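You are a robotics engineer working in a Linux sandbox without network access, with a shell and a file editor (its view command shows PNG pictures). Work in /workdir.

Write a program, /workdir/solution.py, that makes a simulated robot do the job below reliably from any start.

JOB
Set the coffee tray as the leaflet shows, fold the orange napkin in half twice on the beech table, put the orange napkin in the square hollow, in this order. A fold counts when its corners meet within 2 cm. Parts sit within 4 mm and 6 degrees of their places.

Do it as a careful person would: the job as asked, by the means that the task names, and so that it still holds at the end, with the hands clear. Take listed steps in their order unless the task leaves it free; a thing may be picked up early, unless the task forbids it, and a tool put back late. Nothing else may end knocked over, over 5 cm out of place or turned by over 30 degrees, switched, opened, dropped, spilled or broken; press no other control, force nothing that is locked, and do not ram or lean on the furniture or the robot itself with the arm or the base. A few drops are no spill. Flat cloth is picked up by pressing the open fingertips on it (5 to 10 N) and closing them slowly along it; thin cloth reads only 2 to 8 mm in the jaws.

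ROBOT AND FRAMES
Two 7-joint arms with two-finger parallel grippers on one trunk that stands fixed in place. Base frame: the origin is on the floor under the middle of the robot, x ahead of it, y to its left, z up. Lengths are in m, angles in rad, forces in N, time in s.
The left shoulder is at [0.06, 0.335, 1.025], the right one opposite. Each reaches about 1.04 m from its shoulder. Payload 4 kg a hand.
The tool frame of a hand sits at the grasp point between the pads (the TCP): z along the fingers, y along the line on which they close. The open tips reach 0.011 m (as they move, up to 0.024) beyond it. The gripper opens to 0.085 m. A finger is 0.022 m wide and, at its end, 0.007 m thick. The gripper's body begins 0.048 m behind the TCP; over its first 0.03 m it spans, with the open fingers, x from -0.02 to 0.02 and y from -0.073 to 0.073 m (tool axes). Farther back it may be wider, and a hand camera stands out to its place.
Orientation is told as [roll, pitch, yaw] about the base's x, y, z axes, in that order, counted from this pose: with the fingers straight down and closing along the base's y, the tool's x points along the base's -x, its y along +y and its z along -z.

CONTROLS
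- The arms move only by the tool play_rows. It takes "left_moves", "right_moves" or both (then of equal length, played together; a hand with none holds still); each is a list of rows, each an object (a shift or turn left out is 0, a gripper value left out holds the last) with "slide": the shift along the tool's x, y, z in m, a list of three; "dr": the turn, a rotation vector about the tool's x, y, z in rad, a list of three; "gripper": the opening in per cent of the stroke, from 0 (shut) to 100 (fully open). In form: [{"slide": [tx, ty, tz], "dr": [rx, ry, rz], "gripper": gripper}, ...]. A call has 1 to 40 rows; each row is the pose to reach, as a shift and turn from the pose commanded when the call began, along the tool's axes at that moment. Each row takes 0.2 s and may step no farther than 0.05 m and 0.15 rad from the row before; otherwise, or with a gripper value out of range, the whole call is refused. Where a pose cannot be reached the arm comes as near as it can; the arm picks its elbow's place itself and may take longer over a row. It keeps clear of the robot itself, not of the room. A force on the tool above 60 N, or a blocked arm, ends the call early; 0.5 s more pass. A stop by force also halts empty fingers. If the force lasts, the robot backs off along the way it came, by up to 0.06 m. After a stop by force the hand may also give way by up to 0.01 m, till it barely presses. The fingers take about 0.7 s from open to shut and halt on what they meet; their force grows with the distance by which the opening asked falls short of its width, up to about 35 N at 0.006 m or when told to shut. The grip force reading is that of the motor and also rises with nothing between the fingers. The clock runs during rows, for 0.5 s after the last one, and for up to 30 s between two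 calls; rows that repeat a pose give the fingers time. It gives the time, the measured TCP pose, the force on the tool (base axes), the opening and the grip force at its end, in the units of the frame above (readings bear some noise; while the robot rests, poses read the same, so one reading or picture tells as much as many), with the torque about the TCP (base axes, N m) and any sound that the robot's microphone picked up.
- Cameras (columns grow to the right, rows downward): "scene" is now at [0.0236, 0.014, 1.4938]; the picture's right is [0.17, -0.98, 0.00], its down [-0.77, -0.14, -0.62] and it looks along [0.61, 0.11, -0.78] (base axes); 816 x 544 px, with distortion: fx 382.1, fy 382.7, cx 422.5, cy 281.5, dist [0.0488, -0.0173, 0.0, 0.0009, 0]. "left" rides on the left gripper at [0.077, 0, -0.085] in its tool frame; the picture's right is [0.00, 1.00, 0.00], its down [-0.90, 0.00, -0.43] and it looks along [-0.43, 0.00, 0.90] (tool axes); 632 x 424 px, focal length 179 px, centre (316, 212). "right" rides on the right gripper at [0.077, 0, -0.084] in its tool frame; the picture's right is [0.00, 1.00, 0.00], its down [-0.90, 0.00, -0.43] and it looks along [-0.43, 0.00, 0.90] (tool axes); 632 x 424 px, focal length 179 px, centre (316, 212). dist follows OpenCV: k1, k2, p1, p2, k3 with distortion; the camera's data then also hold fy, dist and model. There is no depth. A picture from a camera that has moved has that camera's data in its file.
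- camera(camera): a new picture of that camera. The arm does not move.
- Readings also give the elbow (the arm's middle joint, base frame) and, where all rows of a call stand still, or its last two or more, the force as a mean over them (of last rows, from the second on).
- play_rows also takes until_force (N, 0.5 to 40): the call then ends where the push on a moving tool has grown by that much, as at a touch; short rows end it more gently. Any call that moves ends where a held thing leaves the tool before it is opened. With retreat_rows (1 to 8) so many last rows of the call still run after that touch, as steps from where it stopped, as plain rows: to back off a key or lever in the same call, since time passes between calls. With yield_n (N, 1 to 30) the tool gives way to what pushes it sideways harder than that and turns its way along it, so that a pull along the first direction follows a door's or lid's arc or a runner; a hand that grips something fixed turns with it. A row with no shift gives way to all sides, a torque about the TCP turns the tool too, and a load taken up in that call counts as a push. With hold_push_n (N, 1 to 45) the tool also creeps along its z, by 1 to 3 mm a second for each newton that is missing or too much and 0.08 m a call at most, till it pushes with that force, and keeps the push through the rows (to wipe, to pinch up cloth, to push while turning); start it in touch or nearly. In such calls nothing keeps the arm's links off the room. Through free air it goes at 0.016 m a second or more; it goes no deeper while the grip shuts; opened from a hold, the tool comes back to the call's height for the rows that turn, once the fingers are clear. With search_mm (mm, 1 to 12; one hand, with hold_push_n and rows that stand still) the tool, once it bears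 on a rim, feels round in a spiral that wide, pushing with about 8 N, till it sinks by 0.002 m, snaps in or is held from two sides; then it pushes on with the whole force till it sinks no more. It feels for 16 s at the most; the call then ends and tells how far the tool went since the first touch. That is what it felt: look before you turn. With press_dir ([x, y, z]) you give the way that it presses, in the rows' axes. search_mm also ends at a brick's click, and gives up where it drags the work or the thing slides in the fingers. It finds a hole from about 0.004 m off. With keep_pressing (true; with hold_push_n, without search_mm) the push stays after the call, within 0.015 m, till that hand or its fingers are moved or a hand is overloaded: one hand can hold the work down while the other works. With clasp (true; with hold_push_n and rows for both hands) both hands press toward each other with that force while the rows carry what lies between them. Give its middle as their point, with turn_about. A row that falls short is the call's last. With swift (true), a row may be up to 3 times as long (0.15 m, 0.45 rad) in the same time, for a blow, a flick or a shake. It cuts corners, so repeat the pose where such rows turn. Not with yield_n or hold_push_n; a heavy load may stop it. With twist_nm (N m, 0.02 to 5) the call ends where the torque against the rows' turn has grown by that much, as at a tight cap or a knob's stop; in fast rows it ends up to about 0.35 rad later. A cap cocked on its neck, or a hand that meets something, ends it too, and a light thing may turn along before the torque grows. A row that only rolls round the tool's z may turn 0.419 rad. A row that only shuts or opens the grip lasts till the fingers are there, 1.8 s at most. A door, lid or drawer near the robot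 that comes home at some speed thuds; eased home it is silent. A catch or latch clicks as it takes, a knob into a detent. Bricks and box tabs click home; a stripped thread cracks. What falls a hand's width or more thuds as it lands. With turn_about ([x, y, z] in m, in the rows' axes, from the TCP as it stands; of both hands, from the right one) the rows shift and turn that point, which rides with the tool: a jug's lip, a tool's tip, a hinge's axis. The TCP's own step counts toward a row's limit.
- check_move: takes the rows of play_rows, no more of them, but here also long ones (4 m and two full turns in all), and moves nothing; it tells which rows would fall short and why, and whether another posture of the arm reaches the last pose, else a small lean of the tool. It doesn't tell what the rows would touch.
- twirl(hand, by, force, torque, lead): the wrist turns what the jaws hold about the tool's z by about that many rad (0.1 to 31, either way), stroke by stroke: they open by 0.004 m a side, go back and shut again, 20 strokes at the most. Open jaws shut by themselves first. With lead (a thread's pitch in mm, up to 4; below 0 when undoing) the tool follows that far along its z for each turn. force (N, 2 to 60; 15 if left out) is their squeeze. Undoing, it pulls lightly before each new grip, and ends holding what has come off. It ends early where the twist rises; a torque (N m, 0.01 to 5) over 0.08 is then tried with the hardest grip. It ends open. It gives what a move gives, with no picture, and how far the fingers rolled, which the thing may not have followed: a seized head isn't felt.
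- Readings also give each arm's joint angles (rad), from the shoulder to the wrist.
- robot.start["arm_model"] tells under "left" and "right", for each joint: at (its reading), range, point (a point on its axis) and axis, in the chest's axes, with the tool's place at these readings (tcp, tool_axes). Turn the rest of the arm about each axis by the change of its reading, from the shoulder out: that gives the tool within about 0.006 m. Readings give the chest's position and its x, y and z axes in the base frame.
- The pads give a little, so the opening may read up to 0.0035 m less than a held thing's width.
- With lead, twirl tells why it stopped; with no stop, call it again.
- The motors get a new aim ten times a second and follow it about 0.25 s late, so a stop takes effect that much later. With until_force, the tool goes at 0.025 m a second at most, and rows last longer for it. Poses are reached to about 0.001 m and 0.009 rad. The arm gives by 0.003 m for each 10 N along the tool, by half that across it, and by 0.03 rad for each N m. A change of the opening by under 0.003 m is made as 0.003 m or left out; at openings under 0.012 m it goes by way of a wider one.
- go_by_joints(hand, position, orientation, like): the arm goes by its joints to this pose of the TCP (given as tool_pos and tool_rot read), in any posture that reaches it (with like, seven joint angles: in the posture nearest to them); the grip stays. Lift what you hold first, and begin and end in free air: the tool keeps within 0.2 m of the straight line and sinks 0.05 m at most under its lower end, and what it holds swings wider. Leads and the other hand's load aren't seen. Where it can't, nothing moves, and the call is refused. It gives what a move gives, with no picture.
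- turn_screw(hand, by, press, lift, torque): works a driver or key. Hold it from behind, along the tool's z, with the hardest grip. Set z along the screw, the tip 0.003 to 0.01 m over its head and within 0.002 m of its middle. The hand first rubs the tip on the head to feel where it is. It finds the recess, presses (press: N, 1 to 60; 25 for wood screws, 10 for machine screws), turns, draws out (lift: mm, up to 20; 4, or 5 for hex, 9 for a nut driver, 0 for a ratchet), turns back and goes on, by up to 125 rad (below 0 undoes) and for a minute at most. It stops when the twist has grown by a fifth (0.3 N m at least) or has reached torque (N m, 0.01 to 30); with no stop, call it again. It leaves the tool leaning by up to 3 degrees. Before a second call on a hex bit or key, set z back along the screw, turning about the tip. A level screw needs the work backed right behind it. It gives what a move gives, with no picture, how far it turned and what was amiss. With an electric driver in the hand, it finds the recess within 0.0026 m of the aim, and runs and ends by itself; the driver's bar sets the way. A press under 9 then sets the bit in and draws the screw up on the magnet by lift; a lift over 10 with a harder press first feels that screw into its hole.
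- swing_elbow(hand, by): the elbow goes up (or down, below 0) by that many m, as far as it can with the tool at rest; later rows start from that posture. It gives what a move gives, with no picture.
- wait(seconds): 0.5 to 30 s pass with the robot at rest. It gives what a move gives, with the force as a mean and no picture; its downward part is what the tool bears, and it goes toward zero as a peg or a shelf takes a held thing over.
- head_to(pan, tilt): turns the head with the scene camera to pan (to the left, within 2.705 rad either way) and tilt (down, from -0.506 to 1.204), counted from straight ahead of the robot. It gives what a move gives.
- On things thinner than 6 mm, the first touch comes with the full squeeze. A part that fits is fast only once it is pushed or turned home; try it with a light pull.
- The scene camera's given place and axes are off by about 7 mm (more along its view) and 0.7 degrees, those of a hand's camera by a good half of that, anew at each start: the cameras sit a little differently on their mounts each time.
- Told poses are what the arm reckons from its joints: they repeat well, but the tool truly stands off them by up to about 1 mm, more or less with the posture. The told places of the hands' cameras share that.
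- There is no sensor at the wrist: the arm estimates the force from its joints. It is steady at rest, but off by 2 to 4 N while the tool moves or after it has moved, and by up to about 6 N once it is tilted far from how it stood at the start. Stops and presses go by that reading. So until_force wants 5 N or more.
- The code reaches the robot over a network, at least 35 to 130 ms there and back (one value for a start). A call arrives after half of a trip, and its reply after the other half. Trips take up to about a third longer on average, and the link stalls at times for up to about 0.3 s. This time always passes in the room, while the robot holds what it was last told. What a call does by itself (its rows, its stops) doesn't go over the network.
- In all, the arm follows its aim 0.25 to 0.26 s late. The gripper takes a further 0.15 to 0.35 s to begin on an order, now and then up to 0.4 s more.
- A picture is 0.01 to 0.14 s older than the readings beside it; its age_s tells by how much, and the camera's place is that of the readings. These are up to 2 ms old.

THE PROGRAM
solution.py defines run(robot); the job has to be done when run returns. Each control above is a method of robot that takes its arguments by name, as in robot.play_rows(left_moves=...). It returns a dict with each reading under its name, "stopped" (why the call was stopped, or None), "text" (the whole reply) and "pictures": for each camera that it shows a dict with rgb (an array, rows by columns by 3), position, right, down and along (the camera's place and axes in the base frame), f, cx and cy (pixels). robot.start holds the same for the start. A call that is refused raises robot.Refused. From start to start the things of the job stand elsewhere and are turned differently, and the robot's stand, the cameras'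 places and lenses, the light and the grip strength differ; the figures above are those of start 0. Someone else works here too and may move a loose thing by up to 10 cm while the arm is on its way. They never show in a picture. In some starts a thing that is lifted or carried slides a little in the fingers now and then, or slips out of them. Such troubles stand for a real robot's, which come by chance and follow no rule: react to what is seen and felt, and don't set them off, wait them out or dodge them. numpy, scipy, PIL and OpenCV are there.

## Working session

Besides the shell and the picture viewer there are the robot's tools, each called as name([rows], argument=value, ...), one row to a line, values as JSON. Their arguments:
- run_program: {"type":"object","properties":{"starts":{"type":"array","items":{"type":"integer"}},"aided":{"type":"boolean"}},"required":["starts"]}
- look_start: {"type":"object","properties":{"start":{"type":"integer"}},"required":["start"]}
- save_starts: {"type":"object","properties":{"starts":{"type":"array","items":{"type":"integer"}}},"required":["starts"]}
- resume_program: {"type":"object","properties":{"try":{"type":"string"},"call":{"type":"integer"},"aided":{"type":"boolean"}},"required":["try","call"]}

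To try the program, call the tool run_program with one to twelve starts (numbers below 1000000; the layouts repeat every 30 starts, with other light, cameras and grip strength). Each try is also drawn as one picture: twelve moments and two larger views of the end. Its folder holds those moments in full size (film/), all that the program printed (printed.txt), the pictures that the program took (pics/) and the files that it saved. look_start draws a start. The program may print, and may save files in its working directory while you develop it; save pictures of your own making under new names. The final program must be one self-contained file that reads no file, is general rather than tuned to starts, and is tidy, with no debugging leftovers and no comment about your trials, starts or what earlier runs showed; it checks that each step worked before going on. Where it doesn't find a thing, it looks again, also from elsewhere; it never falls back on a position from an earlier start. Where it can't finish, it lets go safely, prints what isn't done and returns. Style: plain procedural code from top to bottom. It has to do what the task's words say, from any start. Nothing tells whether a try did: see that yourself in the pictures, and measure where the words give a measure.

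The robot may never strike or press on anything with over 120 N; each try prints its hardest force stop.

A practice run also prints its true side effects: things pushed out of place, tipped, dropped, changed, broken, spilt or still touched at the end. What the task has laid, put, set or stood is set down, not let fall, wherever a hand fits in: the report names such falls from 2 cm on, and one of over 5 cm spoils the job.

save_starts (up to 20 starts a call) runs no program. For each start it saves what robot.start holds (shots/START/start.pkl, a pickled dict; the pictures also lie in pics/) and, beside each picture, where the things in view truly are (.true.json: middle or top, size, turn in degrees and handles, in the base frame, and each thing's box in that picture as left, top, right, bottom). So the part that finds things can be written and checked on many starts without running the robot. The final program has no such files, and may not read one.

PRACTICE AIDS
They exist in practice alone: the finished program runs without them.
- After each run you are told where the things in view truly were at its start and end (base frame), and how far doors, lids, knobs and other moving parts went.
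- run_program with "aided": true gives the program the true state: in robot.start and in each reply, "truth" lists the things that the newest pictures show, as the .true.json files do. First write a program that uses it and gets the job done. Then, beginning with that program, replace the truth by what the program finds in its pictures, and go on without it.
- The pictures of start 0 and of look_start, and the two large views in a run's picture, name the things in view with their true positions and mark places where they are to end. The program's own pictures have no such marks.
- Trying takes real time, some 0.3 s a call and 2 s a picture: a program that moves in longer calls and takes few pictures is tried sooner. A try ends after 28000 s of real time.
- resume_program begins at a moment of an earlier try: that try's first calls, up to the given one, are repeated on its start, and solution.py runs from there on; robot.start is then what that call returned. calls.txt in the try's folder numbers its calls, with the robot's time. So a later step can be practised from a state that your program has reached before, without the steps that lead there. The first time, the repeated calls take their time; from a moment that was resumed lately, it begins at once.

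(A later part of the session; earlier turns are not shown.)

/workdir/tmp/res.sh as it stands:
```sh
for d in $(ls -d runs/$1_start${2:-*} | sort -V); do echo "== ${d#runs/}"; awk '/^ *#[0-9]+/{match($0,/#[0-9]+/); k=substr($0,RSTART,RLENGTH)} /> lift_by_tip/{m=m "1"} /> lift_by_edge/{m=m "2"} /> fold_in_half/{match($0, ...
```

run_program(starts=[2,4,7,9,12,15,16,18,20,21,23,24], aided=true)

```text
start 2: the program ran to its end; ended at 1036 s after 587 calls; force stops 0; side effects: none; picture: runs/039_start2/film.png
truly, at the start (base frame, m): copper cup holder middle [0.606, 0.363, 0.763], turned -94.0 degrees; porcelain cup middle [0.612, 0.448, 0.765], turned -94.0 degrees; copper dome middle [0.716, 0.355, 0.763], turned -94.0 degrees; teal tumbler middle [0.732, 0.438, 0.781], turned -94.0 degrees; brass sweet dish middle [0.752, 0.518, 0.761], turned -94.0 degrees; pink sweet middle [0.603, 0.529, 0.752], turned -94.0 degrees; brass dish lid middle [0.678, 0.524, 0.76], turned -94.0 degrees; orange napkin middle [0.673, 0.07, 0.759], its own corners [[0.665, 0.058, 0.741], [0.778, 0.088, 0.742], [0.651, 0.011, 0.741], [0.572, 0.044, 0.741]], 20% lying open; beech table top [0.88, 0.13, 0.74], turned -90.0 degrees; square hollow top [0.632, -0.17, 0.748], turned -90.0 degrees; blue cup tray middle [0.672, 0.439, 0.747], turned -94.0 degrees; walnut coffee tray middle [0.68, -0.17, 0.748], turned -90.0 degrees
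truly, at the end (base frame, m): copper cup holder middle [0.778, -0.103, 0.767], turned -117.0 degrees; porcelain cup middle [0.777, -0.103, 0.783], turned -149.0 degrees; copper dome middle [0.777, -0.102, 0.817], turned -169.0 degrees; teal tumbler middle [0.778, -0.165, 0.785], turned -111.0 degrees; brass sweet dish middle [0.779, -0.232, 0.765], turned -149.0 degrees; brass dish lid middle [0.779, -0.232, 0.792], turned -153.0 degrees; orange napkin middle [0.626, -0.175, 0.751], its own corners [[0.557, -0.244, 0.76], [0.556, -0.243, 0.75], [0.554, -0.245, 0.749], [0.559, -0.244, 0.76]], 25% lying open; beech table top [0.88, 0.13, 0.74], turned -90.0 degrees; square hollow top [0.632, -0.17, 0.748], turned -90.0 degrees; blue cup tray middle [0.672, 0.439, 0.747], turned -94.0 degrees; tomato mill crank middle [0.38, -0.797, 0.937], turned to 0.0 degrees (shut 0.0, open 360.0)
truly, parts that move: tomato mill crank turns from 0 (shut) to 360 (open) degrees: 0 at the start, 0 to 0 on the way, 0 at the end
Done: setting the coffee tray
Done: folding the napkin twice
Done: putting the napkin in the square hollow
real 2761 clock 1035.8

start 4: the program ran to its end; ended at 1302 s after 721 calls; force stops 0; side effects: none; picture: runs/039_start4/film.png
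truly, at the start (base frame, m): copper cup holder middle [0.61, 0.37, 0.763], turned -94.0 degrees; porcelain cup middle [0.616, 0.454, 0.765], turned -94.0 degrees; copper dome middle [0.719, 0.361, 0.763], turned -94.0 degrees; teal tumbler middle [0.736, 0.443, 0.781], turned -94.0 degrees; brass sweet dish middle [0.757, 0.524, 0.761], turned -94.0 degrees; pink sweet middle [0.607, 0.535, 0.752], turned -94.0 degrees; brass dish lid middle [0.682, 0.53, 0.76], turned -94.0 degrees; orange napkin middle [0.689, 0.12, 0.765], its own corners [[0.672, 0.11, 0.741], [0.773, 0.122, 0.741], [0.703, 0.062, 0.779], [0.556, 0.132, 0.741]], 22% lying open; beech table top [0.88, 0.13, 0.74], turned -90.0 degrees; square hollow top [0.632, -0.17, 0.748], turned -90.0 degrees; walnut coffee tray middle [0.68, -0.17, 0.748], turned -90.0 degrees; blue cup tray middle [0.675, 0.445, 0.747], turned -94.0 degrees
truly, at the end (base frame, m): copper cup holder middle [0.777, -0.104, 0.767], turned 175.0 degrees; porcelain cup middle [0.777, -0.102, 0.783], turned -179.0 degrees; copper dome middle [0.776, -0.102, 0.817], turned -171.0 degrees; teal tumbler middle [0.779, -0.165, 0.785], turned -114.0 degrees; brass sweet dish middle [0.778, -0.231, 0.765], turned -166.0 degrees; brass dish lid middle [0.778, -0.231, 0.792], turned -162.0 degrees; orange napkin middle [0.569, 0.121, 0.743], its own corners [[0.503, 0.052, 0.75], [0.502, 0.049, 0.744], [0.497, 0.051, 0.741], [0.51, 0.048, 0.748]], 26% lying open; beech table top [0.88, 0.13, 0.74], turned -90.0 degrees; square hollow top [0.632, -0.17, 0.748], turned -90.0 degrees; walnut coffee tray middle [0.68, -0.17, 0.748], turned -90.0 degrees; blue cup tray middle [0.675, 0.445, 0.747], turned -94.0 degrees
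Traceback (most recent call last):
  File "solution.py", line 1919, in run
    try: _run(Spy(robot))
         ~~~~^^^^^^^^^^^^
  File "solution.py", line 1828, in run
    do_job(done)
    ~~~~~~^^^^^^
  File "solution.py", line 1807, in do_job
    steps = fold_and_put_napkin()
  File "solution.py", line 1771, in fold_and_put_napkin
    world["score"] = late() and 1 / 0
                                ~~^~~
ZeroDivisionError: division by zero

real 3819 clock 1301.6

start 7: the program ran to its end; ended at 996 s after 554 calls; force stops 0; side effects: none; picture: runs/039_start7/film.png
truly, at the start (base frame, m): copper cup holder middle [0.61, 0.37, 0.763], turned -90.0 degrees; porcelain cup middle [0.61, 0.455, 0.765], turned -90.0 degrees; copper dome middle [0.72, 0.37, 0.763], turned -90.0 degrees; teal tumbler middle [0.73, 0.453, 0.781], turned -90.0 degrees; brass sweet dish middle [0.745, 0.535, 0.761], turned -90.0 degrees; pink sweet middle [0.595, 0.535, 0.752], turned -90.0 degrees; brass dish lid middle [0.67, 0.535, 0.76], turned -90.0 degrees; orange napkin middle [0.709, 0.18, 0.758], its own corners [[0.696, 0.166, 0.741], [0.8, 0.211, 0.741], [0.681, 0.135, 0.741], [0.594, 0.153, 0.742]], 20% lying open; beech table top [0.88, 0.13, 0.74], turned -90.0 degrees; square hollow top [0.632, -0.17, 0.748], turned -90.0 degrees; blue cup tray middle [0.67, 0.45, 0.747], turned -90.0 degrees
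truly, at the end (base frame, m): copper cup holder middle [0.778, -0.103, 0.767], turned -110.0 degrees; porcelain cup middle [0.779, -0.102, 0.783], turned -144.0 degrees; copper dome middle [0.78, -0.101, 0.817], turned -170.0 degrees; teal tumbler middle [0.778, -0.165, 0.785], turned -112.0 degrees; brass sweet dish middle [0.778, -0.232, 0.765], turned -140.0 degrees; brass dish lid middle [0.778, -0.231, 0.792], turned -151.0 degrees; orange napkin middle [0.63, -0.17, 0.751], its own corners [[0.556, -0.234, 0.752], [0.554, -0.236, 0.751], [0.56, -0.235, 0.75], [0.561, -0.233, 0.749]], 27% lying open; beech table top [0.88, 0.13, 0.74], turned -90.0 degrees; square hollow top [0.632, -0.17, 0.748], turned -90.0 degrees; blue cup tray middle [0.67, 0.45, 0.747], turned -90.0 degrees; tomato mill crank middle [0.38, -0.798, 0.937], turned to 0.0 degrees (shut 0.0, open 360.0)
truly, parts that move: tomato mill crank turns from 0 (shut) to 360 (open) degrees: 0 at the start, 0 to 0 on the way, 0 at the end
Done: setting the coffee tray
Done: folding the napkin twice
Done: putting the napkin in the square hollow
real 2478 clock 996.1

start 9: the program ran to its end; ended at 1416 s after 732 calls; force stops 0; side effects: none; picture: runs/039_start9/film.png
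truly, at the start (base frame, m): copper cup holder middle [0.635, 0.377, 0.763], turned -79.0 degrees; porcelain cup middle [0.632, 0.444, 0.765], turned 105.0 degrees; copper dome middle [0.743, 0.398, 0.763], turned -79.0 degrees; teal tumbler middle [0.737, 0.481, 0.781], turned -79.0 degrees; brass sweet dish middle [0.736, 0.565, 0.761], turned -79.0 degrees; pink sweet middle [0.589, 0.536, 0.752], turned -79.0 degrees; brass dish lid middle [0.662, 0.55, 0.76], turned -79.0 degrees; orange napkin middle [0.625, 0.118, 0.758], its own corners [[0.629, 0.132, 0.741], [0.71, 0.124, 0.741], [0.582, 0.242, 0.741], [0.497, 0.082, 0.741]], 30% lying open; beech table top [0.88, 0.13, 0.74], turned -90.0 degrees; square hollow top [0.632, -0.17, 0.748], turned -90.0 degrees; walnut coffee tray middle [0.68, -0.17, 0.748], turned -90.0 degrees; blue cup tray middle [0.679, 0.467, 0.747], turned -79.0 degrees
truly, at the end (base frame, m): copper cup holder middle [0.777, -0.103, 0.767], turned -100.0 degrees; porcelain cup middle [0.777, -0.103, 0.783], turned 50.0 degrees; copper dome middle [0.776, -0.102, 0.817], turned -168.0 degrees; teal tumbler middle [0.779, -0.166, 0.785], turned -100.0 degrees; brass sweet dish middle [0.779, -0.232, 0.765], turned -112.0 degrees; brass dish lid middle [0.779, -0.231, 0.792], turned -147.0 degrees; orange napkin middle [0.571, 0.13, 0.743], its own corners [[0.504, 0.055, 0.741], [0.505, 0.068, 0.746], [0.503, 0.06, 0.755], [0.502, 0.068, 0.759]], 27% lying open; beech table top [0.88, 0.13, 0.74], turned -90.0 degrees; square hollow top [0.632, -0.17, 0.748], turned -90.0 degrees; walnut coffee tray middle [0.68, -0.17, 0.748], turned -90.0 degrees; blue cup tray middle [0.679, 0.467, 0.747], turned -79.0 degrees
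Traceback (most recent call last):
  File "solution.py", line 1919, in run
    try: _run(Spy(robot))
         ~~~~^^^^^^^^^^^^
  File "solution.py", line 1828, in run
    do_job(done)
    ~~~~~~^^^^^^
  File "solution.py", line 1807, in do_job
    steps = fold_and_put_napkin()
  File "solution.py", line 1771, in fold_and_put_napkin
    world["score"] = late() and 1 / 0
                                ~~^~~
ZeroDivisionError: division by zero

real 3569 clock 1416.2

start 12: the program ran to its end; ended at 1113 s after 655 calls; force stops 0; side effects: none; picture: runs/039_start12/film.png
truly, at the start (base frame, m): copper cup holder middle [0.615, 0.388, 0.763], turned -90.0 degrees; porcelain cup middle [0.601, 0.459, 0.765], turned -110.0 degrees; copper dome middle [0.725, 0.387, 0.763], turned -90.0 degrees; teal tumbler middle [0.736, 0.47, 0.781], turned -90.0 degrees; brass sweet dish middle [0.751, 0.552, 0.761], turned -90.0 degrees; pink sweet middle [0.601, 0.553, 0.752], turned -90.0 degrees; brass dish lid middle [0.676, 0.552, 0.76], turned -90.0 degrees; orange napkin middle [0.651, 0.164, 0.76], its own corners [[0.639, 0.132, 0.741], [0.72, 0.202, 0.742], [0.614, 0.094, 0.76], [0.56, 0.119, 0.741]], 18% lying open; beech table top [0.88, 0.13, 0.74], turned -90.0 degrees; square hollow top [0.632, -0.17, 0.748], turned -90.0 degrees; blue cup tray middle [0.675, 0.467, 0.747], turned -90.0 degrees
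truly, at the end (base frame, m): copper cup holder middle [0.778, -0.103, 0.767], turned -112.0 degrees; porcelain cup middle [0.779, -0.103, 0.783], turned -162.0 degrees; copper dome middle [0.779, -0.103, 0.817], turned -145.0 degrees; teal tumbler middle [0.778, -0.166, 0.785], turned -107.0 degrees; brass sweet dish middle [0.778, -0.232, 0.765], turned -152.0 degrees; brass dish lid middle [0.777, -0.232, 0.792], turned -155.0 degrees; orange napkin middle [0.626, -0.175, 0.751], its own corners [[0.559, -0.249, 0.749], [0.559, -0.244, 0.752], [0.558, -0.245, 0.75], [0.558, -0.243, 0.749]], 25% lying open; beech table top [0.88, 0.13, 0.74], turned -90.0 degrees; square hollow top [0.632, -0.17, 0.748], turned -90.0 degrees; blue cup tray middle [0.675, 0.467, 0.747], turned -90.0 degrees; tomato mill crank middle [0.38, -0.798, 0.937], turned to 0.0 degrees (shut 0.0, open 360.0)
truly, parts that move: tomato mill crank turns from 0 (shut) to 360 (open) degrees: 0 at the start, 0 to 0 on the way, 0 at the end
Done: setting the coffee tray
Done: folding the napkin twice
Done: putting the napkin in the square hollow
real 2747 clock 1112.6

start 15: the program ran to its end; ended at 1133 s after 602 calls; force stops 0; side effects: none; picture: runs/039_start15/film.png
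truly, at the start (base frame, m): copper cup holder middle [0.62, 0.369, 0.763], turned -87.0 degrees; porcelain cup middle [0.616, 0.453, 0.765], turned -87.0 degrees; copper dome middle [0.73, 0.374, 0.763], turned -87.0 degrees; teal tumbler middle [0.736, 0.457, 0.781], turned -87.0 degrees; brass sweet dish middle [0.747, 0.54, 0.761], turned -87.0 degrees; pink sweet middle [0.597, 0.533, 0.752], turned -87.0 degrees; brass dish lid middle [0.672, 0.536, 0.76], turned -87.0 degrees; orange napkin middle [0.691, 0.118, 0.762], its own corners [[0.689, 0.095, 0.744], [0.778, 0.112, 0.741], [0.719, 0.101, 0.795], [0.577, 0.138, 0.741]], 24% lying open; beech table top [0.88, 0.13, 0.74], turned -90.0 degrees; square hollow top [0.632, -0.17, 0.748], turned -90.0 degrees; blue cup tray middle [0.676, 0.451, 0.747], turned -87.0 degrees
truly, at the end (base frame, m): copper cup holder middle [0.778, -0.104, 0.767], turned -164.0 degrees; porcelain cup middle [0.778, -0.104, 0.783], turned -143.0 degrees; copper dome middle [0.779, -0.104, 0.817], turned -165.0 degrees; teal tumbler middle [0.778, -0.166, 0.785], turned -102.0 degrees; brass sweet dish middle [0.778, -0.233, 0.765], turned -167.0 degrees; brass dish lid middle [0.778, -0.234, 0.792], turned -150.0 degrees; orange napkin middle [0.625, -0.174, 0.751], its own corners [[0.551, -0.24, 0.75], [0.554, -0.238, 0.751], [0.553, -0.245, 0.749], [0.553, -0.244, 0.749]], 25% lying open; beech table top [0.88, 0.13, 0.74], turned -90.0 degrees; square hollow top [0.632, -0.17, 0.748], turned -90.0 degrees; blue cup tray middle [0.676, 0.451, 0.747], turned -87.0 degrees; tomato mill crank middle [0.38, -0.798, 0.937], turned to 0.0 degrees (shut 0.0, open 360.0)
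truly, parts that move: tomato mill crank turns from 0 (shut) to 360 (open) degrees: 0 at the start, 0 to 0 on the way, 0 at the end
Done: setting the coffee tray
Done: folding the napkin twice
Done: putting the napkin in the square hollow
real 2961 clock 1133.0

start 16: the program ran to its end; ended at 1057 s after 615 calls; force stops 0; side effects: none; picture: runs/039_start16/film.png
truly, at the start (base frame, m): copper cup holder middle [0.654, 0.389, 0.763], turned -117.0 degrees; porcelain cup middle [0.665, 0.477, 0.765], turned 10.0 degrees; copper dome middle [0.733, 0.394, 0.763], turned -93.0 degrees; teal tumbler middle [0.748, 0.477, 0.781], turned -93.0 degrees; brass sweet dish middle [0.767, 0.558, 0.761], turned -93.0 degrees; pink sweet middle [0.617, 0.565, 0.752], turned -93.0 degrees; brass dish lid middle [0.692, 0.561, 0.76], turned -93.0 degrees; orange napkin middle [0.656, 0.189, 0.761], its own corners [[0.653, 0.178, 0.741], [0.759, 0.184, 0.741], [0.664, 0.17, 0.786], [0.542, 0.171, 0.741]], 23% lying open; beech table top [0.88, 0.13, 0.74], turned -90.0 degrees; square hollow top [0.632, -0.17, 0.748], turned -90.0 degrees; blue cup tray middle [0.688, 0.477, 0.747], turned -93.0 degrees; walnut coffee tray middle [0.68, -0.17, 0.748], turned -90.0 degrees
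truly, at the end (base frame, m): copper cup holder middle [0.778, -0.103, 0.767], turned -157.0 degrees; porcelain cup middle [0.777, -0.102, 0.783], turned -51.0 degrees; copper dome middle [0.777, -0.101, 0.817], turned -165.0 degrees; teal tumbler middle [0.778, -0.166, 0.785], turned -111.0 degrees; brass sweet dish middle [0.779, -0.233, 0.765], turned -118.0 degrees; brass dish lid middle [0.778, -0.232, 0.792], turned -156.0 degrees; orange napkin middle [0.622, -0.173, 0.751], its own corners [[0.548, -0.241, 0.752], [0.554, -0.239, 0.753], [0.552, -0.242, 0.755], [0.549, -0.243, 0.751]], 27% lying open; beech table top [0.88, 0.13, 0.74], turned -90.0 degrees; square hollow top [0.632, -0.17, 0.748], turned -90.0 degrees; blue cup tray middle [0.688, 0.477, 0.747], turned -93.0 degrees; tomato mill crank middle [0.38, -0.797, 0.937], turned to 0.0 degrees (shut 0.0, open 360.0)
truly, parts that move: tomato mill crank turns from 0 (shut) to 360 (open) degrees: 0 at the start, 0 to 0 on the way, 0 at the end
Done: setting the coffee tray
Done: folding the napkin twice
Done: putting the napkin in the square hollow
real 2824 clock 1057.3

start 18: the program ran to its end; ended at 924 s after 533 calls; force stops 0; side effects: none; picture: runs/039_start18/film.png
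truly, at the start (base frame, m): copper cup holder middle [0.645, 0.376, 0.763], turned -76.0 degrees; porcelain cup middle [0.615, 0.45, 0.765], turned -88.0 degrees; copper dome middle [0.728, 0.369, 0.763], turned -88.0 degrees; teal tumbler middle [0.735, 0.453, 0.781], turned -88.0 degrees; brass sweet dish middle [0.747, 0.535, 0.761], turned -88.0 degrees; pink sweet middle [0.597, 0.53, 0.752], turned -88.0 degrees; brass dish lid middle [0.672, 0.532, 0.76], turned -88.0 degrees; orange napkin middle [0.71, 0.083, 0.756], its own corners [[0.703, 0.09, 0.741], [0.794, 0.106, 0.741], [0.701, 0.039, 0.75], [0.57, 0.048, 0.741]], 25% lying open; beech table top [0.88, 0.13, 0.74], turned -90.0 degrees; square hollow top [0.632, -0.17, 0.748], turned -90.0 degrees; blue cup tray middle [0.675, 0.448, 0.747], turned -88.0 degrees; walnut coffee tray middle [0.68, -0.17, 0.748], turned -90.0 degrees
truly, at the end (base frame, m): copper cup holder middle [0.778, -0.105, 0.767], turned -118.0 degrees; porcelain cup middle [0.778, -0.106, 0.783], turned -145.0 degrees; copper dome middle [0.778, -0.107, 0.817], turned -170.0 degrees; teal tumbler middle [0.779, -0.167, 0.785], turned -108.0 degrees; brass sweet dish middle [0.777, -0.233, 0.765], turned -151.0 degrees; brass dish lid middle [0.778, -0.234, 0.792], turned -154.0 degrees; orange napkin middle [0.628, -0.175, 0.751], its own corners [[0.557, -0.246, 0.749], [0.561, -0.243, 0.75], [0.557, -0.247, 0.752], [0.563, -0.242, 0.753]], 27% lying open; beech table top [0.88, 0.13, 0.74], turned -90.0 degrees; square hollow top [0.632, -0.17, 0.748], turned -90.0 degrees; blue cup tray middle [0.675, 0.448, 0.747], turned -88.0 degrees; tomato mill crank middle [0.38, -0.798, 0.937], turned to 0.0 degrees (shut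 0.0, open 360.0)
truly, parts that move: tomato mill crank turns from 0 (shut) to 360 (open) degrees: 0 at the start, 0 to 0 on the way, 0 at the end
Done: setting the coffee tray
Done: folding the napkin twice
Done: putting the napkin in the square hollow
real 2267 clock 924.0

start 20: the program ran to its end; ended at 764 s after 513 calls; force stops 0; side effects: none; picture: runs/039_start20/film.png
truly, at the start (base frame, m): copper cup holder middle [0.643, 0.331, 0.763], turned 26.0 degrees; porcelain cup middle [0.62, 0.42, 0.765], turned -81.0 degrees; copper dome middle [0.742, 0.354, 0.763], turned -81.0 degrees; teal tumbler middle [0.739, 0.437, 0.781], turned -81.0 degrees; brass sweet dish middle [0.74, 0.521, 0.761], turned -81.0 degrees; pink sweet middle [0.592, 0.496, 0.752], turned -81.0 degrees; brass dish lid middle [0.666, 0.508, 0.76], turned -81.0 degrees; orange napkin middle [0.707, 0.069, 0.761], its own corners [[0.702, 0.082, 0.741], [0.801, 0.114, 0.741], [0.718, 0.01, 0.786], [0.598, 0.089, 0.741]], 23% lying open; beech table top [0.88, 0.08, 0.74], turned -90.0 degrees; square hollow top [0.632, -0.22, 0.748], turned -90.0 degrees; walnut coffee tray middle [0.68, -0.22, 0.748], turned -90.0 degrees
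truly, at the end (base frame, m): copper cup holder middle [0.777, -0.155, 0.767], turned -58.0 degrees; porcelain cup middle [0.777, -0.156, 0.783], turned -139.0 degrees; copper dome middle [0.778, -0.156, 0.817], turned -92.0 degrees; teal tumbler middle [0.778, -0.217, 0.785], turned -101.0 degrees; brass sweet dish middle [0.779, -0.283, 0.765], turned -177.0 degrees; brass dish lid middle [0.779, -0.283, 0.792], turned -151.0 degrees; orange napkin middle [0.707, 0.069, 0.761], its own corners [[0.702, 0.082, 0.741], [0.801, 0.114, 0.741], [0.718, 0.01, 0.786], [0.598, 0.089, 0.741]], 23% lying open; beech table top [0.88, 0.08, 0.74], turned -90.0 degrees; square hollow top [0.632, -0.22, 0.748], turned -90.0 degrees; blue cup tray middle [0.68, 0.424, 0.747], turned -81.0 degrees; tomato mill crank middle [0.38, -0.847, 0.937], turned to 0.0 degrees (shut 0.0, open 360.0); walnut coffee tray middle [0.68, -0.22, 0.748], turned -90.0 degrees
truly, parts that move: tomato mill crank turns from 0 (shut) to 360 (open) degrees: 0 at the start, 0 to 0 on the way, 0 at the end
Not in its place on the tray: the cup
Not in its place on the tray: the dome
Not done: setting the coffee tray
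Not done: folding the napkin twice
Not done: putting the napkin in the square hollow
real 1368 clock 763.5

start 21: the program ran to its end; ended at 1028 s after 579 calls; force stops 0; side effects: none; picture: runs/039_start21/film.png
truly, at the start (base frame, m): copper cup holder middle [0.63, 0.383, 0.763], turned -85.0 degrees; porcelain cup middle [0.637, 0.464, 0.765], turned 156.0 degrees; copper dome middle [0.74, 0.393, 0.763], turned -85.0 degrees; teal tumbler middle [0.742, 0.477, 0.781], turned -85.0 degrees; brass sweet dish middle [0.749, 0.56, 0.761], turned -85.0 degrees; pink sweet middle [0.6, 0.546, 0.752], turned -85.0 degrees; brass dish lid middle [0.674, 0.553, 0.76], turned -85.0 degrees; orange napkin middle [0.714, 0.145, 0.758], its own corners [[0.705, 0.146, 0.741], [0.818, 0.16, 0.745], [0.717, 0.095, 0.779], [0.603, 0.177, 0.741]], 20% lying open; beech table top [0.88, 0.13, 0.74], turned -90.0 degrees; square hollow top [0.632, -0.17, 0.748], turned -90.0 degrees; blue cup tray middle [0.682, 0.468, 0.747], turned -85.0 degrees
truly, at the end (base frame, m): copper cup holder middle [0.778, -0.103, 0.767], turned -114.0 degrees; porcelain cup middle [0.777, -0.102, 0.783], turned 104.0 degrees; copper dome middle [0.776, -0.102, 0.817], turned -169.0 degrees; teal tumbler middle [0.777, -0.165, 0.785], turned -101.0 degrees; brass sweet dish middle [0.778, -0.231, 0.765], turned 178.0 degrees; brass dish lid middle [0.777, -0.231, 0.792], turned -150.0 degrees; orange napkin middle [0.626, -0.176, 0.75], its own corners [[0.555, -0.243, 0.75], [0.554, -0.246, 0.749], [0.555, -0.241, 0.754], [0.554, -0.242, 0.752]], 27% lying open; beech table top [0.88, 0.13, 0.74], turned -90.0 degrees; square hollow top [0.632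, -0.17, 0.748], turned -90.0 degrees; blue cup tray middle [0.682, 0.468, 0.747], turned -85.0 degrees; tomato mill crank middle [0.38, -0.797, 0.937], turned to 0.0 degrees (shut 0.0, open 360.0)
truly, parts that move: tomato mill crank turns from 0 (shut) to 360 (open) degrees: 0 at the start, 0 to 0 on the way, 0 at the end
Done: setting the coffee tray
Done: folding the napkin twice
Done: putting the napkin in the square hollow
real 2706 clock 1027.7

start 23: the program ran to its end; ended at 1148 s after 637 calls; force stops 0; side effects: none; picture: runs/039_start23/film.png
truly, at the start (base frame, m): copper cup holder middle [0.633, 0.367, 0.763], turned 33.0 degrees; porcelain cup middle [0.615, 0.446, 0.765], turned -87.0 degrees; copper dome middle [0.729, 0.367, 0.763], turned -87.0 degrees; teal tumbler middle [0.735, 0.45, 0.781], turned -87.0 degrees; brass sweet dish middle [0.746, 0.533, 0.761], turned -87.0 degrees; pink sweet middle [0.596, 0.526, 0.752], turned -87.0 degrees; brass dish lid middle [0.671, 0.529, 0.76], turned -87.0 degrees; orange napkin middle [0.586, 0.159, 0.761], its own corners [[0.585, 0.134, 0.741], [0.676, 0.193, 0.742], [0.562, 0.102, 0.754], [0.481, 0.129, 0.741]], 20% lying open; beech table top [0.88, 0.13, 0.74], turned -90.0 degrees; square hollow top [0.632, -0.17, 0.748], turned -90.0 degrees; blue cup tray middle [0.675, 0.444, 0.747], turned -87.0 degrees; walnut coffee tray middle [0.68, -0.17, 0.748], turned -90.0 degrees
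truly, at the end (base frame, m): copper cup holder middle [0.778, -0.104, 0.767], turned -39.0 degrees; porcelain cup middle [0.779, -0.104, 0.783], turned -138.0 degrees; copper dome middle [0.779, -0.104, 0.817], turned -164.0 degrees; teal tumbler middle [0.777, -0.166, 0.785], turned -101.0 degrees; brass sweet dish middle [0.779, -0.232, 0.765], turned -153.0 degrees; brass dish lid middle [0.779, -0.231, 0.792], turned -143.0 degrees; orange napkin middle [0.75, 0.087, 0.749], its own corners [[0.593, 0.111, 0.742], [0.8, -0.055, 0.748], [0.736, 0.002, 0.744], [0.734, 0.222, 0.742]], 40% lying open; beech table top [0.88, 0.13, 0.74], turned -90.0 degrees; square hollow top [0.632, -0.17, 0.748], turned -90.0 degrees; walnut coffee tray middle [0.68, -0.17, 0.748], turned -90.0 degrees; blue cup tray middle [0.675, 0.444, 0.747], turned -87.0 degrees
Traceback (most recent call last):
  File "solution.py", line 1919, in run
    try: _run(Spy(robot))
         ~~~~^^^^^^^^^^^^
  File "solution.py", line 1828, in run
    do_job(done)
    ~~~~~~^^^^^^
  File "solution.py", line 1807, in do_job
    steps = fold_and_put_napkin()
  File "solution.py", line 1771, in fold_and_put_napkin
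    world["score"] = late() and 1 / 0
                                ~~^~~
ZeroDivisionError: division by zero

real 3664 clock 1148.1

start 24: the program ran to its end; ended at 966 s after 537 calls; force stops 0; side effects: none; picture: runs/039_start24/film.png
truly, at the start (base frame, m): copper cup holder middle [0.621, 0.369, 0.763], turned -90.0 degrees; porcelain cup middle [0.666, 0.447, 0.765], turned -48.0 degrees; copper dome middle [0.731, 0.368, 0.763], turned -90.0 degrees; teal tumbler middle [0.741, 0.451, 0.781], turned -90.0 degrees; brass sweet dish middle [0.757, 0.533, 0.761], turned -90.0 degrees; pink sweet middle [0.607, 0.534, 0.752], turned -90.0 degrees; brass dish lid middle [0.682, 0.534, 0.76], turned -90.0 degrees; orange napkin middle [0.669, 0.108, 0.757], its own corners [[0.667, 0.117, 0.741], [0.766, 0.147, 0.741], [0.647, 0.075, 0.774], [0.539, 0.095, 0.741]], 23% lying open; beech table top [0.88, 0.13, 0.74], turned -90.0 degrees; square hollow top [0.632, -0.17, 0.748], turned -90.0 degrees; blue cup tray middle [0.681, 0.449, 0.747], turned -90.0 degrees; walnut coffee tray middle [0.68, -0.17, 0.748], turned -90.0 degrees
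truly, at the end (base frame, m): copper cup holder middle [0.778, -0.104, 0.767], turned 164.0 degrees; porcelain cup middle [0.777, -0.104, 0.783], turned -107.0 degrees; copper dome middle [0.777, -0.104, 0.817], turned -175.0 degrees; teal tumbler middle [0.778, -0.165, 0.785], turned -116.0 degrees; brass sweet dish middle [0.777, -0.232, 0.765], turned 167.0 degrees; brass dish lid middle [0.776, -0.232, 0.792], turned -157.0 degrees; orange napkin middle [0.626, -0.17, 0.751], its own corners [[0.555, -0.241, 0.754], [0.559, -0.237, 0.754], [0.556, -0.242, 0.749], [0.555, -0.237, 0.752]], 27% lying open; beech table top [0.88, 0.13, 0.74], turned -90.0 degrees; square hollow top [0.632, -0.17, 0.748], turned -90.0 degrees; blue cup tray middle [0.681, 0.449, 0.747], turned -90.0 degrees; tomato mill crank middle [0.38, -0.797, 0.937], turned to 0.0 degrees (shut 0.0, open 360.0)
truly, parts that move: tomato mill crank turns from 0 (shut) to 360 (open) degrees: 0 at the start, 0 to 0 on the way, 0 at the end
Done: setting the coffee tray
Done: folding the napkin twice
Done: putting the napkin in the square hollow
real 2509 clock 966.3
```

```bash
cd /workdir; sh tmp/res.sh 039 | cut -c1-140
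```

```text
== 039_start2
#442 122q0s trail [ 5. -6.] 0.039 291 of 297 behind 215 w 1.6 1.2
#447 trail [40. -7.] 0.049 290 of 297 behind 205 w 1.6 1.2
#461 fold1 [37,142,1] [2,-4,1] [9,0,2] [-3,-296,0] max 296 top 15 [298,143,303,147] [13,3]
#497 q1ss trail [ 15. -18.] -0.106 130 of 151 behind 205 w 2.0 2.0
#508 fold1 [329,-90,11] [-2,0,-10] [-1,1,-3] [-295,-2,4] max 296 top 15 [149,296,150,300] [10,10]
#526 q0 trail [ 27. -20.] -0.054 146 of 149 behind 193 w 2.0 2.0
#540 fold2 [27,-93,1] [3,2,1] [-1,1,-1] [4,1,12] max 12 top 13 [153,147,154,149] [10,5]
#564 put,outside -15
#564 fold2 [74,-378,9] [2,2,1] [-2,0,0] [5,1,11] max 12 top 22 [148,143,153,147] [8,2]
== 039_start4
#394 1q0s trail [ 12. -18.] -0.115 163 of 149 behind 208 w 2.0 1.6
#399 trail [ 37. -15.] -0.096 162 of 149 behind 208 w 2.0 1.6
#455 q1sss trail [  55. -453.] -0.089 337 of 228 behind 165 w 2.0 2.0
#578 2222q0s trail [ -3. -22.] -0.017 236 of 191 behind 223 w 1.2 1.6
#583 trail [ 21. -17.] -0.036 240 of 191 behind 224 w 1.2 1.6
#643 2q0s trail [  4. -10.] 0.027 289 of 290 behind 216 w 1.6 1.6
#648 trail [41. -8.] 0.031 287 of 290 behind 204 w 1.6 1.6
#662 fold1 [46,135,9] [-1,-2,1] [2,-2,9] [-10,-289,-8] max 291 top 12 [293,148,297,144] [7,3]
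#707 q1sss trail [17. -9.] -0.022 146 of 144 behind 203 w 2.0 2.0
#721  ZeroDivisionError
== 039_start7
#393 1q-1s trail [ 17. -23.] 0.049 292 of 227 behind 203 w 1.8 1.8
#420 q0 trail [15.  4.] 0.066 291 of 294 behind 205 w 1.8 1.8
#425 trail [42.  4.] 0.058 290 of 294 behind 203 w 1.8 1.8
#439 fold1 [46,149,1] [2,4,1] [6,0,1] [-12,-291,0] max 295 top 21 [296,144,300,145] [10,5]
#475 q1ss trail [ 19. -12.] -0.148 141 of 147 behind 201 w 2.1 2.1
#498 fold2 [55,-83,2] [4,2,2] [2,4,-1] [8,0,0] max 10 top 20 [144,150,152,152] [9,7]
#531 s put,outside -6
#531 fold2 [78,-369,11] [2,2,1] [1,2,-1] [6,1,-1] max 7 top 28 [151,161,153,153] [17,8]
== 039_start9
#420 12q0s trail [21. -4.] 0.047 227 of 236 behind 199 w 1.8 2.1
#465 q-1ss trail [ 85. -21.] -0.031 275 of 291 behind 135 w 1.8 2.1
#530 q-1ssss trail [ 17. -19.] -0.003 243 of 238 behind 203 w 1.8 2.1
#577 q2ss trail [ 16. -13.] -0.044 240 of 247 behind 204 w 2.1 1.8
#615 q1s trail [ 87. -13.] -0.032 293 of 297 behind 133 w 2.1 2.4
#677 2q0s trail [13.  8.] 0.04 281 of 294 behind 207 w 1.8 1.8
#691 fold1 [7,150,1] [11,7,2] [-9,4,7] [11,-288,7] max 295 top 15 [294,150,297,147] [10,6]
#718 q1s trail [20. -5.] -0.044 146 of 147 behind 200 w 2.1 2.1
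#732  ZeroDivisionError
== 039_start12
#545 122q0s trail [9. 6.] 0.019 287 of 290 behind 211 w 1.6 1.6
#559 fold1 [8,148,1] [3,4,0] [-2,-3,0] [-1,-285,0] max 292 top 12 [293,149,300,143] [11,6]
#586 q1s trail [ 18. -21.] -0.148 146 of 148 behind 202 w 2.0 2.0
#599 fold2 [28,-92,2] [-2,3,2] [1,-6,0] [0,1,-1] max 9 top 15 [152,147,154,151] [9,7]
#632 s put,outside -13
#632 fold2 [79,-381,10] [1,1,2] [1,-6,0] [0,2,-1] max 6 top 25 [147,141,153,149] [8,3]
== 039_start15
#434 12q1s trail [12. -8.] -0.033 294 of 279 behind 208 w 1.5 1.5
#472 q0s trail [15. -9.] 0.038 281 of 297 behind 205 w 1.5 1.5
#501 q0 trail [ 11. -10.] -0.011 296 of 294 behind 209 w 1.5 1.5
#515 fold1 [6,136,1] [5,0,1] [0,1,1] [7,-297,0] max 297 top 11 [298,145,300,146] [11,4]
#542 q1s trail [ 20. -11.] -0.04 147 of 147 behind 200 w 2.1 2.1
#555 fold2 [19,-82,2] [3,4,1] [-1,0,-1] [3,-3,0] max 7 top 12 [150,150,149,152] [8,7]
#579 put,outside -13
#579 fold2 [74,-375,10] [3,2,1] [0,-1,0] [2,-4,-1] max 7 top 20 [150,147,152,149] [7,4]
== 039_start16
#435 12q0s trail [8. 5.] -0.031 222 of 162 behind 212 w 1.6 1.6
#440 trail [36.  9.] -0.016 221 of 162 behind 209 w 1.6 1.6
#500 2q0s trail [13.  9.] 0.085 285 of 294 behind 207 w 1.6 1.6
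#505 trail [41.  8.] 0.067 283 of 294 behind 204 w 1.6 1.6
#519 fold1 [43,151,13] [-6,2,1] [3,-1,0] [-11,-289,-12] max 292 top 15 [294,146,297,152] [7,7]
#555 q1ss trail [19.  1.] -0.067 145 of 145 behind 201 w 1.9 1.9
#568 fold2 [26,-69,6] [-2,-4,1] [2,-3,-2] [-5,-2,-1] max 6 top 13 [150,147,153,150] [8,5]
#592 put,outside -11
#592 fold2 [78,-371,13] [-2,-3,2] [1,-2,-1] [-6,-2,-1] max 6 top 22 [149,144,152,144] [7,0]
== 039_start18
#422 12q0s trail [10. -2.] 0.012 291 of 291 behind 210 w 1.6 1.6
#436 fold1 [4,139,1] [8,1,0] [-3,-2,7] [4,-285,2] max 288 top 12 [294,150,302,147] [11,5]
#463 q1s trail [ 20. -26.] -0.093 147 of 151 behind 200 w 2.0 2.0
#477 fold2 [24,-99,4] [3,7,1] [-3,-4,-1] [4,5,-2] max 7 top 16 [153,148,151,152] [9,8]
#510 s put,outside -15
#510 fold2 [79,-382,12] [6,5,1] [-4,-3,-1] [4,4,-2] max 8 top 23 [149,146,148,147] [5,4]
== 039_start20
== 039_start21
#431 12q-1ss trail [69.  5.] 0.011 290 of 290 behind 151 w 1.5 2.0
#469 q0s trail [11.  4.] 0.032 291 of 292 behind 209 w 1.5 1.5
#483 fold1 [11,151,1] [-1,2,0] [-2,0,1] [-1,-292,7] max 294 top 10 [294,149,294,144] [7,4]
#519 q1ss trail [19. -6.] -0.075 147 of 146 behind 201 w 2.0 2.0
#532 fold2 [25,-76,5] [0,1,2] [0,-2,-1] [0,-2,-3] max 7 top 12 [149,148,150,150] [6,5]
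#556 put,outside -13
#556 fold2 [76,-372,12] [1,1,2] [-1,-3,-1] [1,-1,-2] max 7 top 20 [150,144,151,147] [6,2]
== 039_start23
#423 122q0s trail [10. -5.] 0.047 292 of 296 behind 210 w 1.7 1.7
#428 trail [39. -6.] 0.02 291 of 296 behind 206 w 1.7 1.7
#442 fold1 [34,139,6] [6,2,-2] [-1,-1,3] [1,-289,-4] max 292 top 11 [296,146,299,147] [9,4]
#469 q1s trail [ 19. -24.] -0.104 148 of 148 behind 201 w 2.0 2.0
#483 fold2 [26,-99,7] [-1,6,-1] [1,-3,-4] [3,5,-2] max 8 top 15 [151,148,155,149] [10,4]
#516 s put,outside 8
#516 fold2 [81,-383,13] [1,4,0] [0,-3,-2] [2,5,-2] max 5 top 25 [158,147,155,151] [35,17]
#523 fold2 [81,-383,13] [1,4,0] [0,-3,-2] [2,5,-2] max 5 top 25 [161,133,165,101] [18,-12]
#582 1q-1ss trail [ 110. -338.] 0.043 171 of 235 behind 110 w 2.0 2.3
#637 22 ZeroDivisionError
== 039_start24
#435 12q1s trail [ 16. -18.] -0.025 287 of 290 behind 204 w 1.7 1.7
#449 fold1 [11,128,1] [6,1,0] [-2,0,0] [9,-294,0] max 295 top 9 [293,144,299,145] [9,3]
#476 q1s trail [ 24. -18.] -0.059 147 of 144 behind 196 w 2.0 2.0
#490 fold2 [29,-92,9] [1,5,1] [1,-7,-7] [-1,5,-1] max 11 top 12 [148,149,151,149] [6,5]
#514 put,outside -15
#514 fold2 [77,-379,14] [4,4,0] [1,-5,-3] [0,4,-2] max 7 top 19 [148,149,150,149] [5,3]
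```

```bash
cd /workdir; grep -n 'see_seated\|set_part\|search_for\|< pick\|find_fallen\|set_tray\|plan_\|TRUE [cp].*tilt' runs/039_start20/log.txt | grep -v '> see_seated' | tail -62 | cut -c1-200; for s in 2 4 7 9 12 15 16 18 21 23 24; do echo $s; grep '< see_seated dome' runs/039_start$s/log.txt | cut -c1-90; done
```

```text
511:   < plan_carry lid ((right, [0.2989, -0.3697, 0.036], R(h0.47 t0.07), R(h0.17 t0.07)), 5.1443)  ([0.115, -0.145, 0.0], R(h0.00 t0.00))
522:   < pick lid True  
549:   < see_seated lid None ([0.0009, -0.001, 0.0012], [-0.0021, -0.0076], 0.8929) ([0.2997, -0.3702, 0.0372], R(h0.00 t0.01))
550:  < set_part lid True  
556:  < see_seated lid None ([0.0008, -0.0009, 0.0009], [-0.0009, -0.0127], 0.8786) ([0.3, -0.3702, 0.0369], R(h-0.00 t0.01))
562:  < see_seated tumbler None ([-0.0002, -0.0011, 0.0016], [-0.0015, -0.0007], 0.8833) ([0.299, -0.3036, 0.0096], R(h-0.00 t0.00))
568:  < see_seated dome None ([-0.0125, -0.0067, 0.0053], [0.0979, 0.0064], 0.3294) ([0.2858, -0.2482, 0.0633], R(h0.01 t0.10))
574:  < see_seated cup None ([0.0009, -0.0074, 0.006], [-0.043, 0.1425], -0.0080) 
580:  < see_seated holder None ([0.0029, -0.006, 0.0013], [-0.0497, 0.0236], 0.3733) ([0.3022, -0.2467, 0.0093], R(h0.09 t0.06))
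581:  > set_part (cup) 
582:   > search_for (cup, [0.203, 0.34, 0.0]) 
585:    < find_fallen cup (([0.0324, -0.2396, 0.0166], R(h-0.98 t1.55)), 0.2454)  
588:    < find_fallen cup (([0.0087, -0.2146, 0.0226], R(h2.95 t1.53)), 0.3086)  
593:    < find_fallen cup (([0.2918, -0.2513, 0.022], R(h0.00 t0.00)), 0.0000)  
596:    < find_fallen cup (([0.1731, -0.2116, 0.0121], R(h-0.00 t0.44)), 0.5770)  
601:    < find_fallen cup (([0.2947, -0.2447, 0.022], R(h0.00 t0.00)), 0.5370)  
602:   < search_for cup True  
603:   < plan_carry cup ((right, [0.2998, -0.2433, 0.022], R(h0.94 t0.21), R(h0.74 t0.21)), 0.6524)  ([0.2947, -0.2447, 0.022], R(h0.00 t0.00))
608:   < pick cup False  
609:   > search_for (cup, [0.2947, -0.2447, 0.022]) 
613:    < find_fallen cup (([-0.0177, 0.272, 0.0022], R(h-1.02 t1.49)), 0.6514)  
618:    < find_fallen cup (([-0.0265, 0.2608, 0.0215], R(h-0.04 t1.56)), 0.3670)  
619:   < search_for cup True  
621:   < plan_righting cup ((left, [0.115, -0.145, 0.0], R(h-1.52 t0.42), R(h-0.48 t1.10)), 1.7990)  ([-0.0265, 0.2608, 0.0215], R(h-0.04 t1.56))
622:   < plan_righting cup ((right, [0.115, -0.145, 0.0], R(h1.61 t0.80), R(h3.00 t0.79)), 1.6064)  ([-0.0265, 0.2608, 0.0215], R(h-0.04 t1.56))
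628:   < pick cup False  
629:   > search_for (cup, [-0.0265, 0.2608, 0.0215]) 
633:    < find_fallen cup (([0.0328, -0.117, 0.0219], R(h0.01 t1.53)), 0.5892)  
638:    < find_fallen cup (([0.2918, -0.2513, 0.022], R(h0.00 t0.00)), 0.0000)  
641:    < find_fallen cup (([0.0642, -0.0516, 0.0206], R(h1.30 t1.57)), 0.2669)  
645:    < find_fallen cup (([0.166, -0.2035, 0.0163], R(h-0.00 t0.69)), 0.3124)  
651:    < find_fallen cup (([0.3053, -0.2387, 0.0599], R(h-0.03 t0.32)), 0.6492)  
652:   < search_for cup True  
654:   < plan_righting cup ((left, [0.115, -0.145, 0.0], R(h0.12 t1.05), R(h3.00 t0.95)), -6.6121)  ([0.3053, -0.2387, 0.0599], R(h-0.03 t0.32))
655:   < plan_righting cup ((right, [0.115, -0.145, 0.0], R(h0.14 t1.05), R(h3.00 t0.95)), -6.9065)  ([0.3053, -0.2387, 0.0599], R(h-0.03 t0.32))
661:   < pick cup False  
662:   > search_for (cup, [0.3053, -0.2387, 0.0599]) 
666:    < find_fallen cup (([0.0108, 0.2434, 0.0219], R(h-0.91 t1.55)), 0.5050)  
671:    < find_fallen cup (([-0.0407, 0.2325, 0.0156], R(h-0.21 t1.50)), 0.6104)  
672:   < search_for cup True  
674:   < plan_righting cup ((left, [0.115, -0.145, 0.0], R(h-0.02 t0.05), R(h-0.48 t1.10)), 1.0193)  ([-0.0407, 0.2325, 0.0156], R(h-0.21 t1.50))
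675:   < plan_righting cup ((right, [0.115, -0.145, 0.0], R(h-0.00 t0.30), R(h0.40 t1.10)), 0.3309)  ([-0.0407, 0.2325, 0.0156], R(h-0.21 t1.50))
686:   < pick cup False  
687:   > search_for (cup, [-0.0407, 0.2325, 0.0156]) 
690:    < find_fallen cup (([0.0433, 0.0044, 0.0088], R(h2.96 t1.56)), 0.0161)  
693:    < find_fallen cup (([0.0615, -0.0604, 0.0184], R(h1.18 t1.55)), 0.1793)  
696:    < find_fallen cup (([0.1581, -0.2121, 0.0084], R(h-0.00 t0.71)), 0.3906)  
702:    < find_fallen cup (([0.2933, -0.2424, 0.022], R(h0.00 t0.00)), 0.0000)  
705:    < find_fallen cup (([0.1807, -0.2111, 0.0121], R(h-0.00 t0.42)), 0.3697)  
710:    < find_fallen cup (([0.2946, -0.2442, 0.022], R(h0.00 t0.00)), 0.2049)  
713:    < find_fallen cup (([0.0331, -0.1854, 0.0], R(h0.00 t0.00)), 0.3406)  
719:    < find_fallen cup (([0.2918, -0.2513, 0.022], R(h0.00 t0.00)), 0.0000)  
722:    < find_fallen cup (([0.356, -0.424, 0.0481], R(h0.01 t0.16)), 0.3086)  
727:    < find_fallen cup (([0.3033, -0.2433, 0.022], R(h0.00 t0.00)), 0.1164)  
730:    < find_fallen cup (([0.5116, -0.1574, 0.0412], R(h0.02 t0.21)), 0.4317)  
735:    < find_fallen cup (([0.5229, -0.1391, 0.0316], R(h-0.14 t1.55)), 0.3159)  
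738:    < find_fallen cup (([-0.0117, -0.4718, 0.0242], R(h-0.09 t1.52)), 0.2150)  
741:    < find_fallen cup (([0.014, 0.1513, 0.0243], R(h-1.05 t1.49)), 0.4755)  
746:    < find_fallen cup (([0.0034, 0.1545, 0.0278], R(h-1.37 t1.56)), 0.2238)  
747:   < search_for cup False  
748:  < set_part cup False  
749: < set_tray  False  
2
   < see_seated dome None ([0.0004, 0.001, 0.0013], [0.0021, 0.0125], 0.6094) ([0.2967, -0
  < see_seated dome None ([-0.0007, 0.0019, -0.0002], [0.0503, 0.083], 0.4815) ([0.2957, -
  < see_seated dome None ([-0.001, 0.001, 0.0013], [0.0128, 0.0216], 0.7000) ([0.2963, -0.
4
   < see_seated dome None ([-0.0009, 0.0004, 0.0025], [0.0193, 0.0187], 0.7213) ([0.2959, 
  < see_seated dome None ([-0.0013, 0.002, -0.0005], [0.0185, 0.0048], 0.4909) ([0.2954, -
7
   < see_seated dome None ([0.0015, 0.0004, 0.0003], [0.0279, 0.013], 0.7206) ([0.3016, -0
  < see_seated dome None ([0.001, 0.0011, 0.0009], [0.0154, 0.0143], 0.6393) ([0.3019, -0.
  < see_seated dome None ([0.001, 0.0013, 0.0001], [0.0152, 0.0153], 0.7097) ([0.3019, -0.
9
   < see_seated dome None ([-0.0018, 0.0005, 0.0014], [0.0334, 0.0235], 0.6491) ([0.2962, 
  < see_seated dome None ([-0.002, 0.0032, -0.0059], [0.0858, -0.0019], 0.2692) ([0.2964, 
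12
   < see_seated dome None ([0.0006, -0.0007, 0.0007], [0.0455, 0.0234], 0.7237) ([0.2983, 
  < see_seated dome None ([0.0009, 0.0008, -0.0005], [0.038, 0.0842], 0.5370) ([0.2987, -0
  < see_seated dome None ([-0.0006, 0.0006, -0.0015], [-0.0714, 0.0342], 0.5192) ([0.2976,
15
   < see_seated dome None ([0.0011, -0.0012, 0.0008], [0.0237, 0.0212], 0.6308) ([0.3005, 
  < see_seated dome None ([0.0001, 0.0002, 0.0012], [0.0193, 0.0201], 0.6441) ([0.3003, -0
  < see_seated dome None ([0.0, 0.0009, -0.0038], [0.0641, 0.0808], 0.5094) ([0.3001, -0.2
16
   < see_seated dome None ([-0.0006, 0.0004, -0.0002], [0.0253, 0.0191], 0.6923) ([0.2996,
  < see_seated dome None ([-0.0012, 0.0016, 0.0001], [0.0142, 0.0095], 0.6897) ([0.2998, -
  < see_seated dome None ([-0.0014, 0.002, 0.0005], [0.0024, 0.0143], 0.7069) ([0.2999, -0
18
   < see_seated dome None ([0.0001, -0.0019, 0.0029], [0.003, 0.0002], 0.7719) ([0.2995, -
  < see_seated dome None ([0.0017, 0.0009, 0.0034], [-0.0499, -0.0888], 0.6154) ([0.3013, 
  < see_seated dome None ([-0.0004, -0.0021, 0.0035], [0.0176, 0.0023], 0.6667) ([0.2991, 
21
   < see_seated dome None ([-0.0005, 0.0029, -0.0033], [0.0267, 0.0642], 0.5094) ([0.2983,
  < see_seated dome None ([-0.0011, 0.0009, 0.0019], [0.0249, 0.0241], 0.6250) ([0.2981, -
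  < see_seated dome None ([-0.0011, 0.001, 0.0008], [0.0128, 0.015], 0.6909) ([0.2985, -0.
23
   < see_seated dome None ([0.0003, -0.0008, 0.0019], [0.0303, 0.0226], 0.8254) ([0.3002, 
  < see_seated dome None ([0.0006, -0.0008, 0.0021], [0.0084, 0.0191], 0.8448) ([0.3006, -
24
   < see_seated dome None ([-0.0009, -0.0008, 0.0018], [0.0424, 0.0077], 0.6471) ([0.2981,
  < see_seated dome None ([-0.0005, -0.0005, 0.0007], [0.0225, 0.0004], 0.6167) ([0.2988, 
  < see_seated dome None ([-0.0006, -0.0005, 0.002], [0.0047, 0.0098], 0.6984) ([0.299, -0
```

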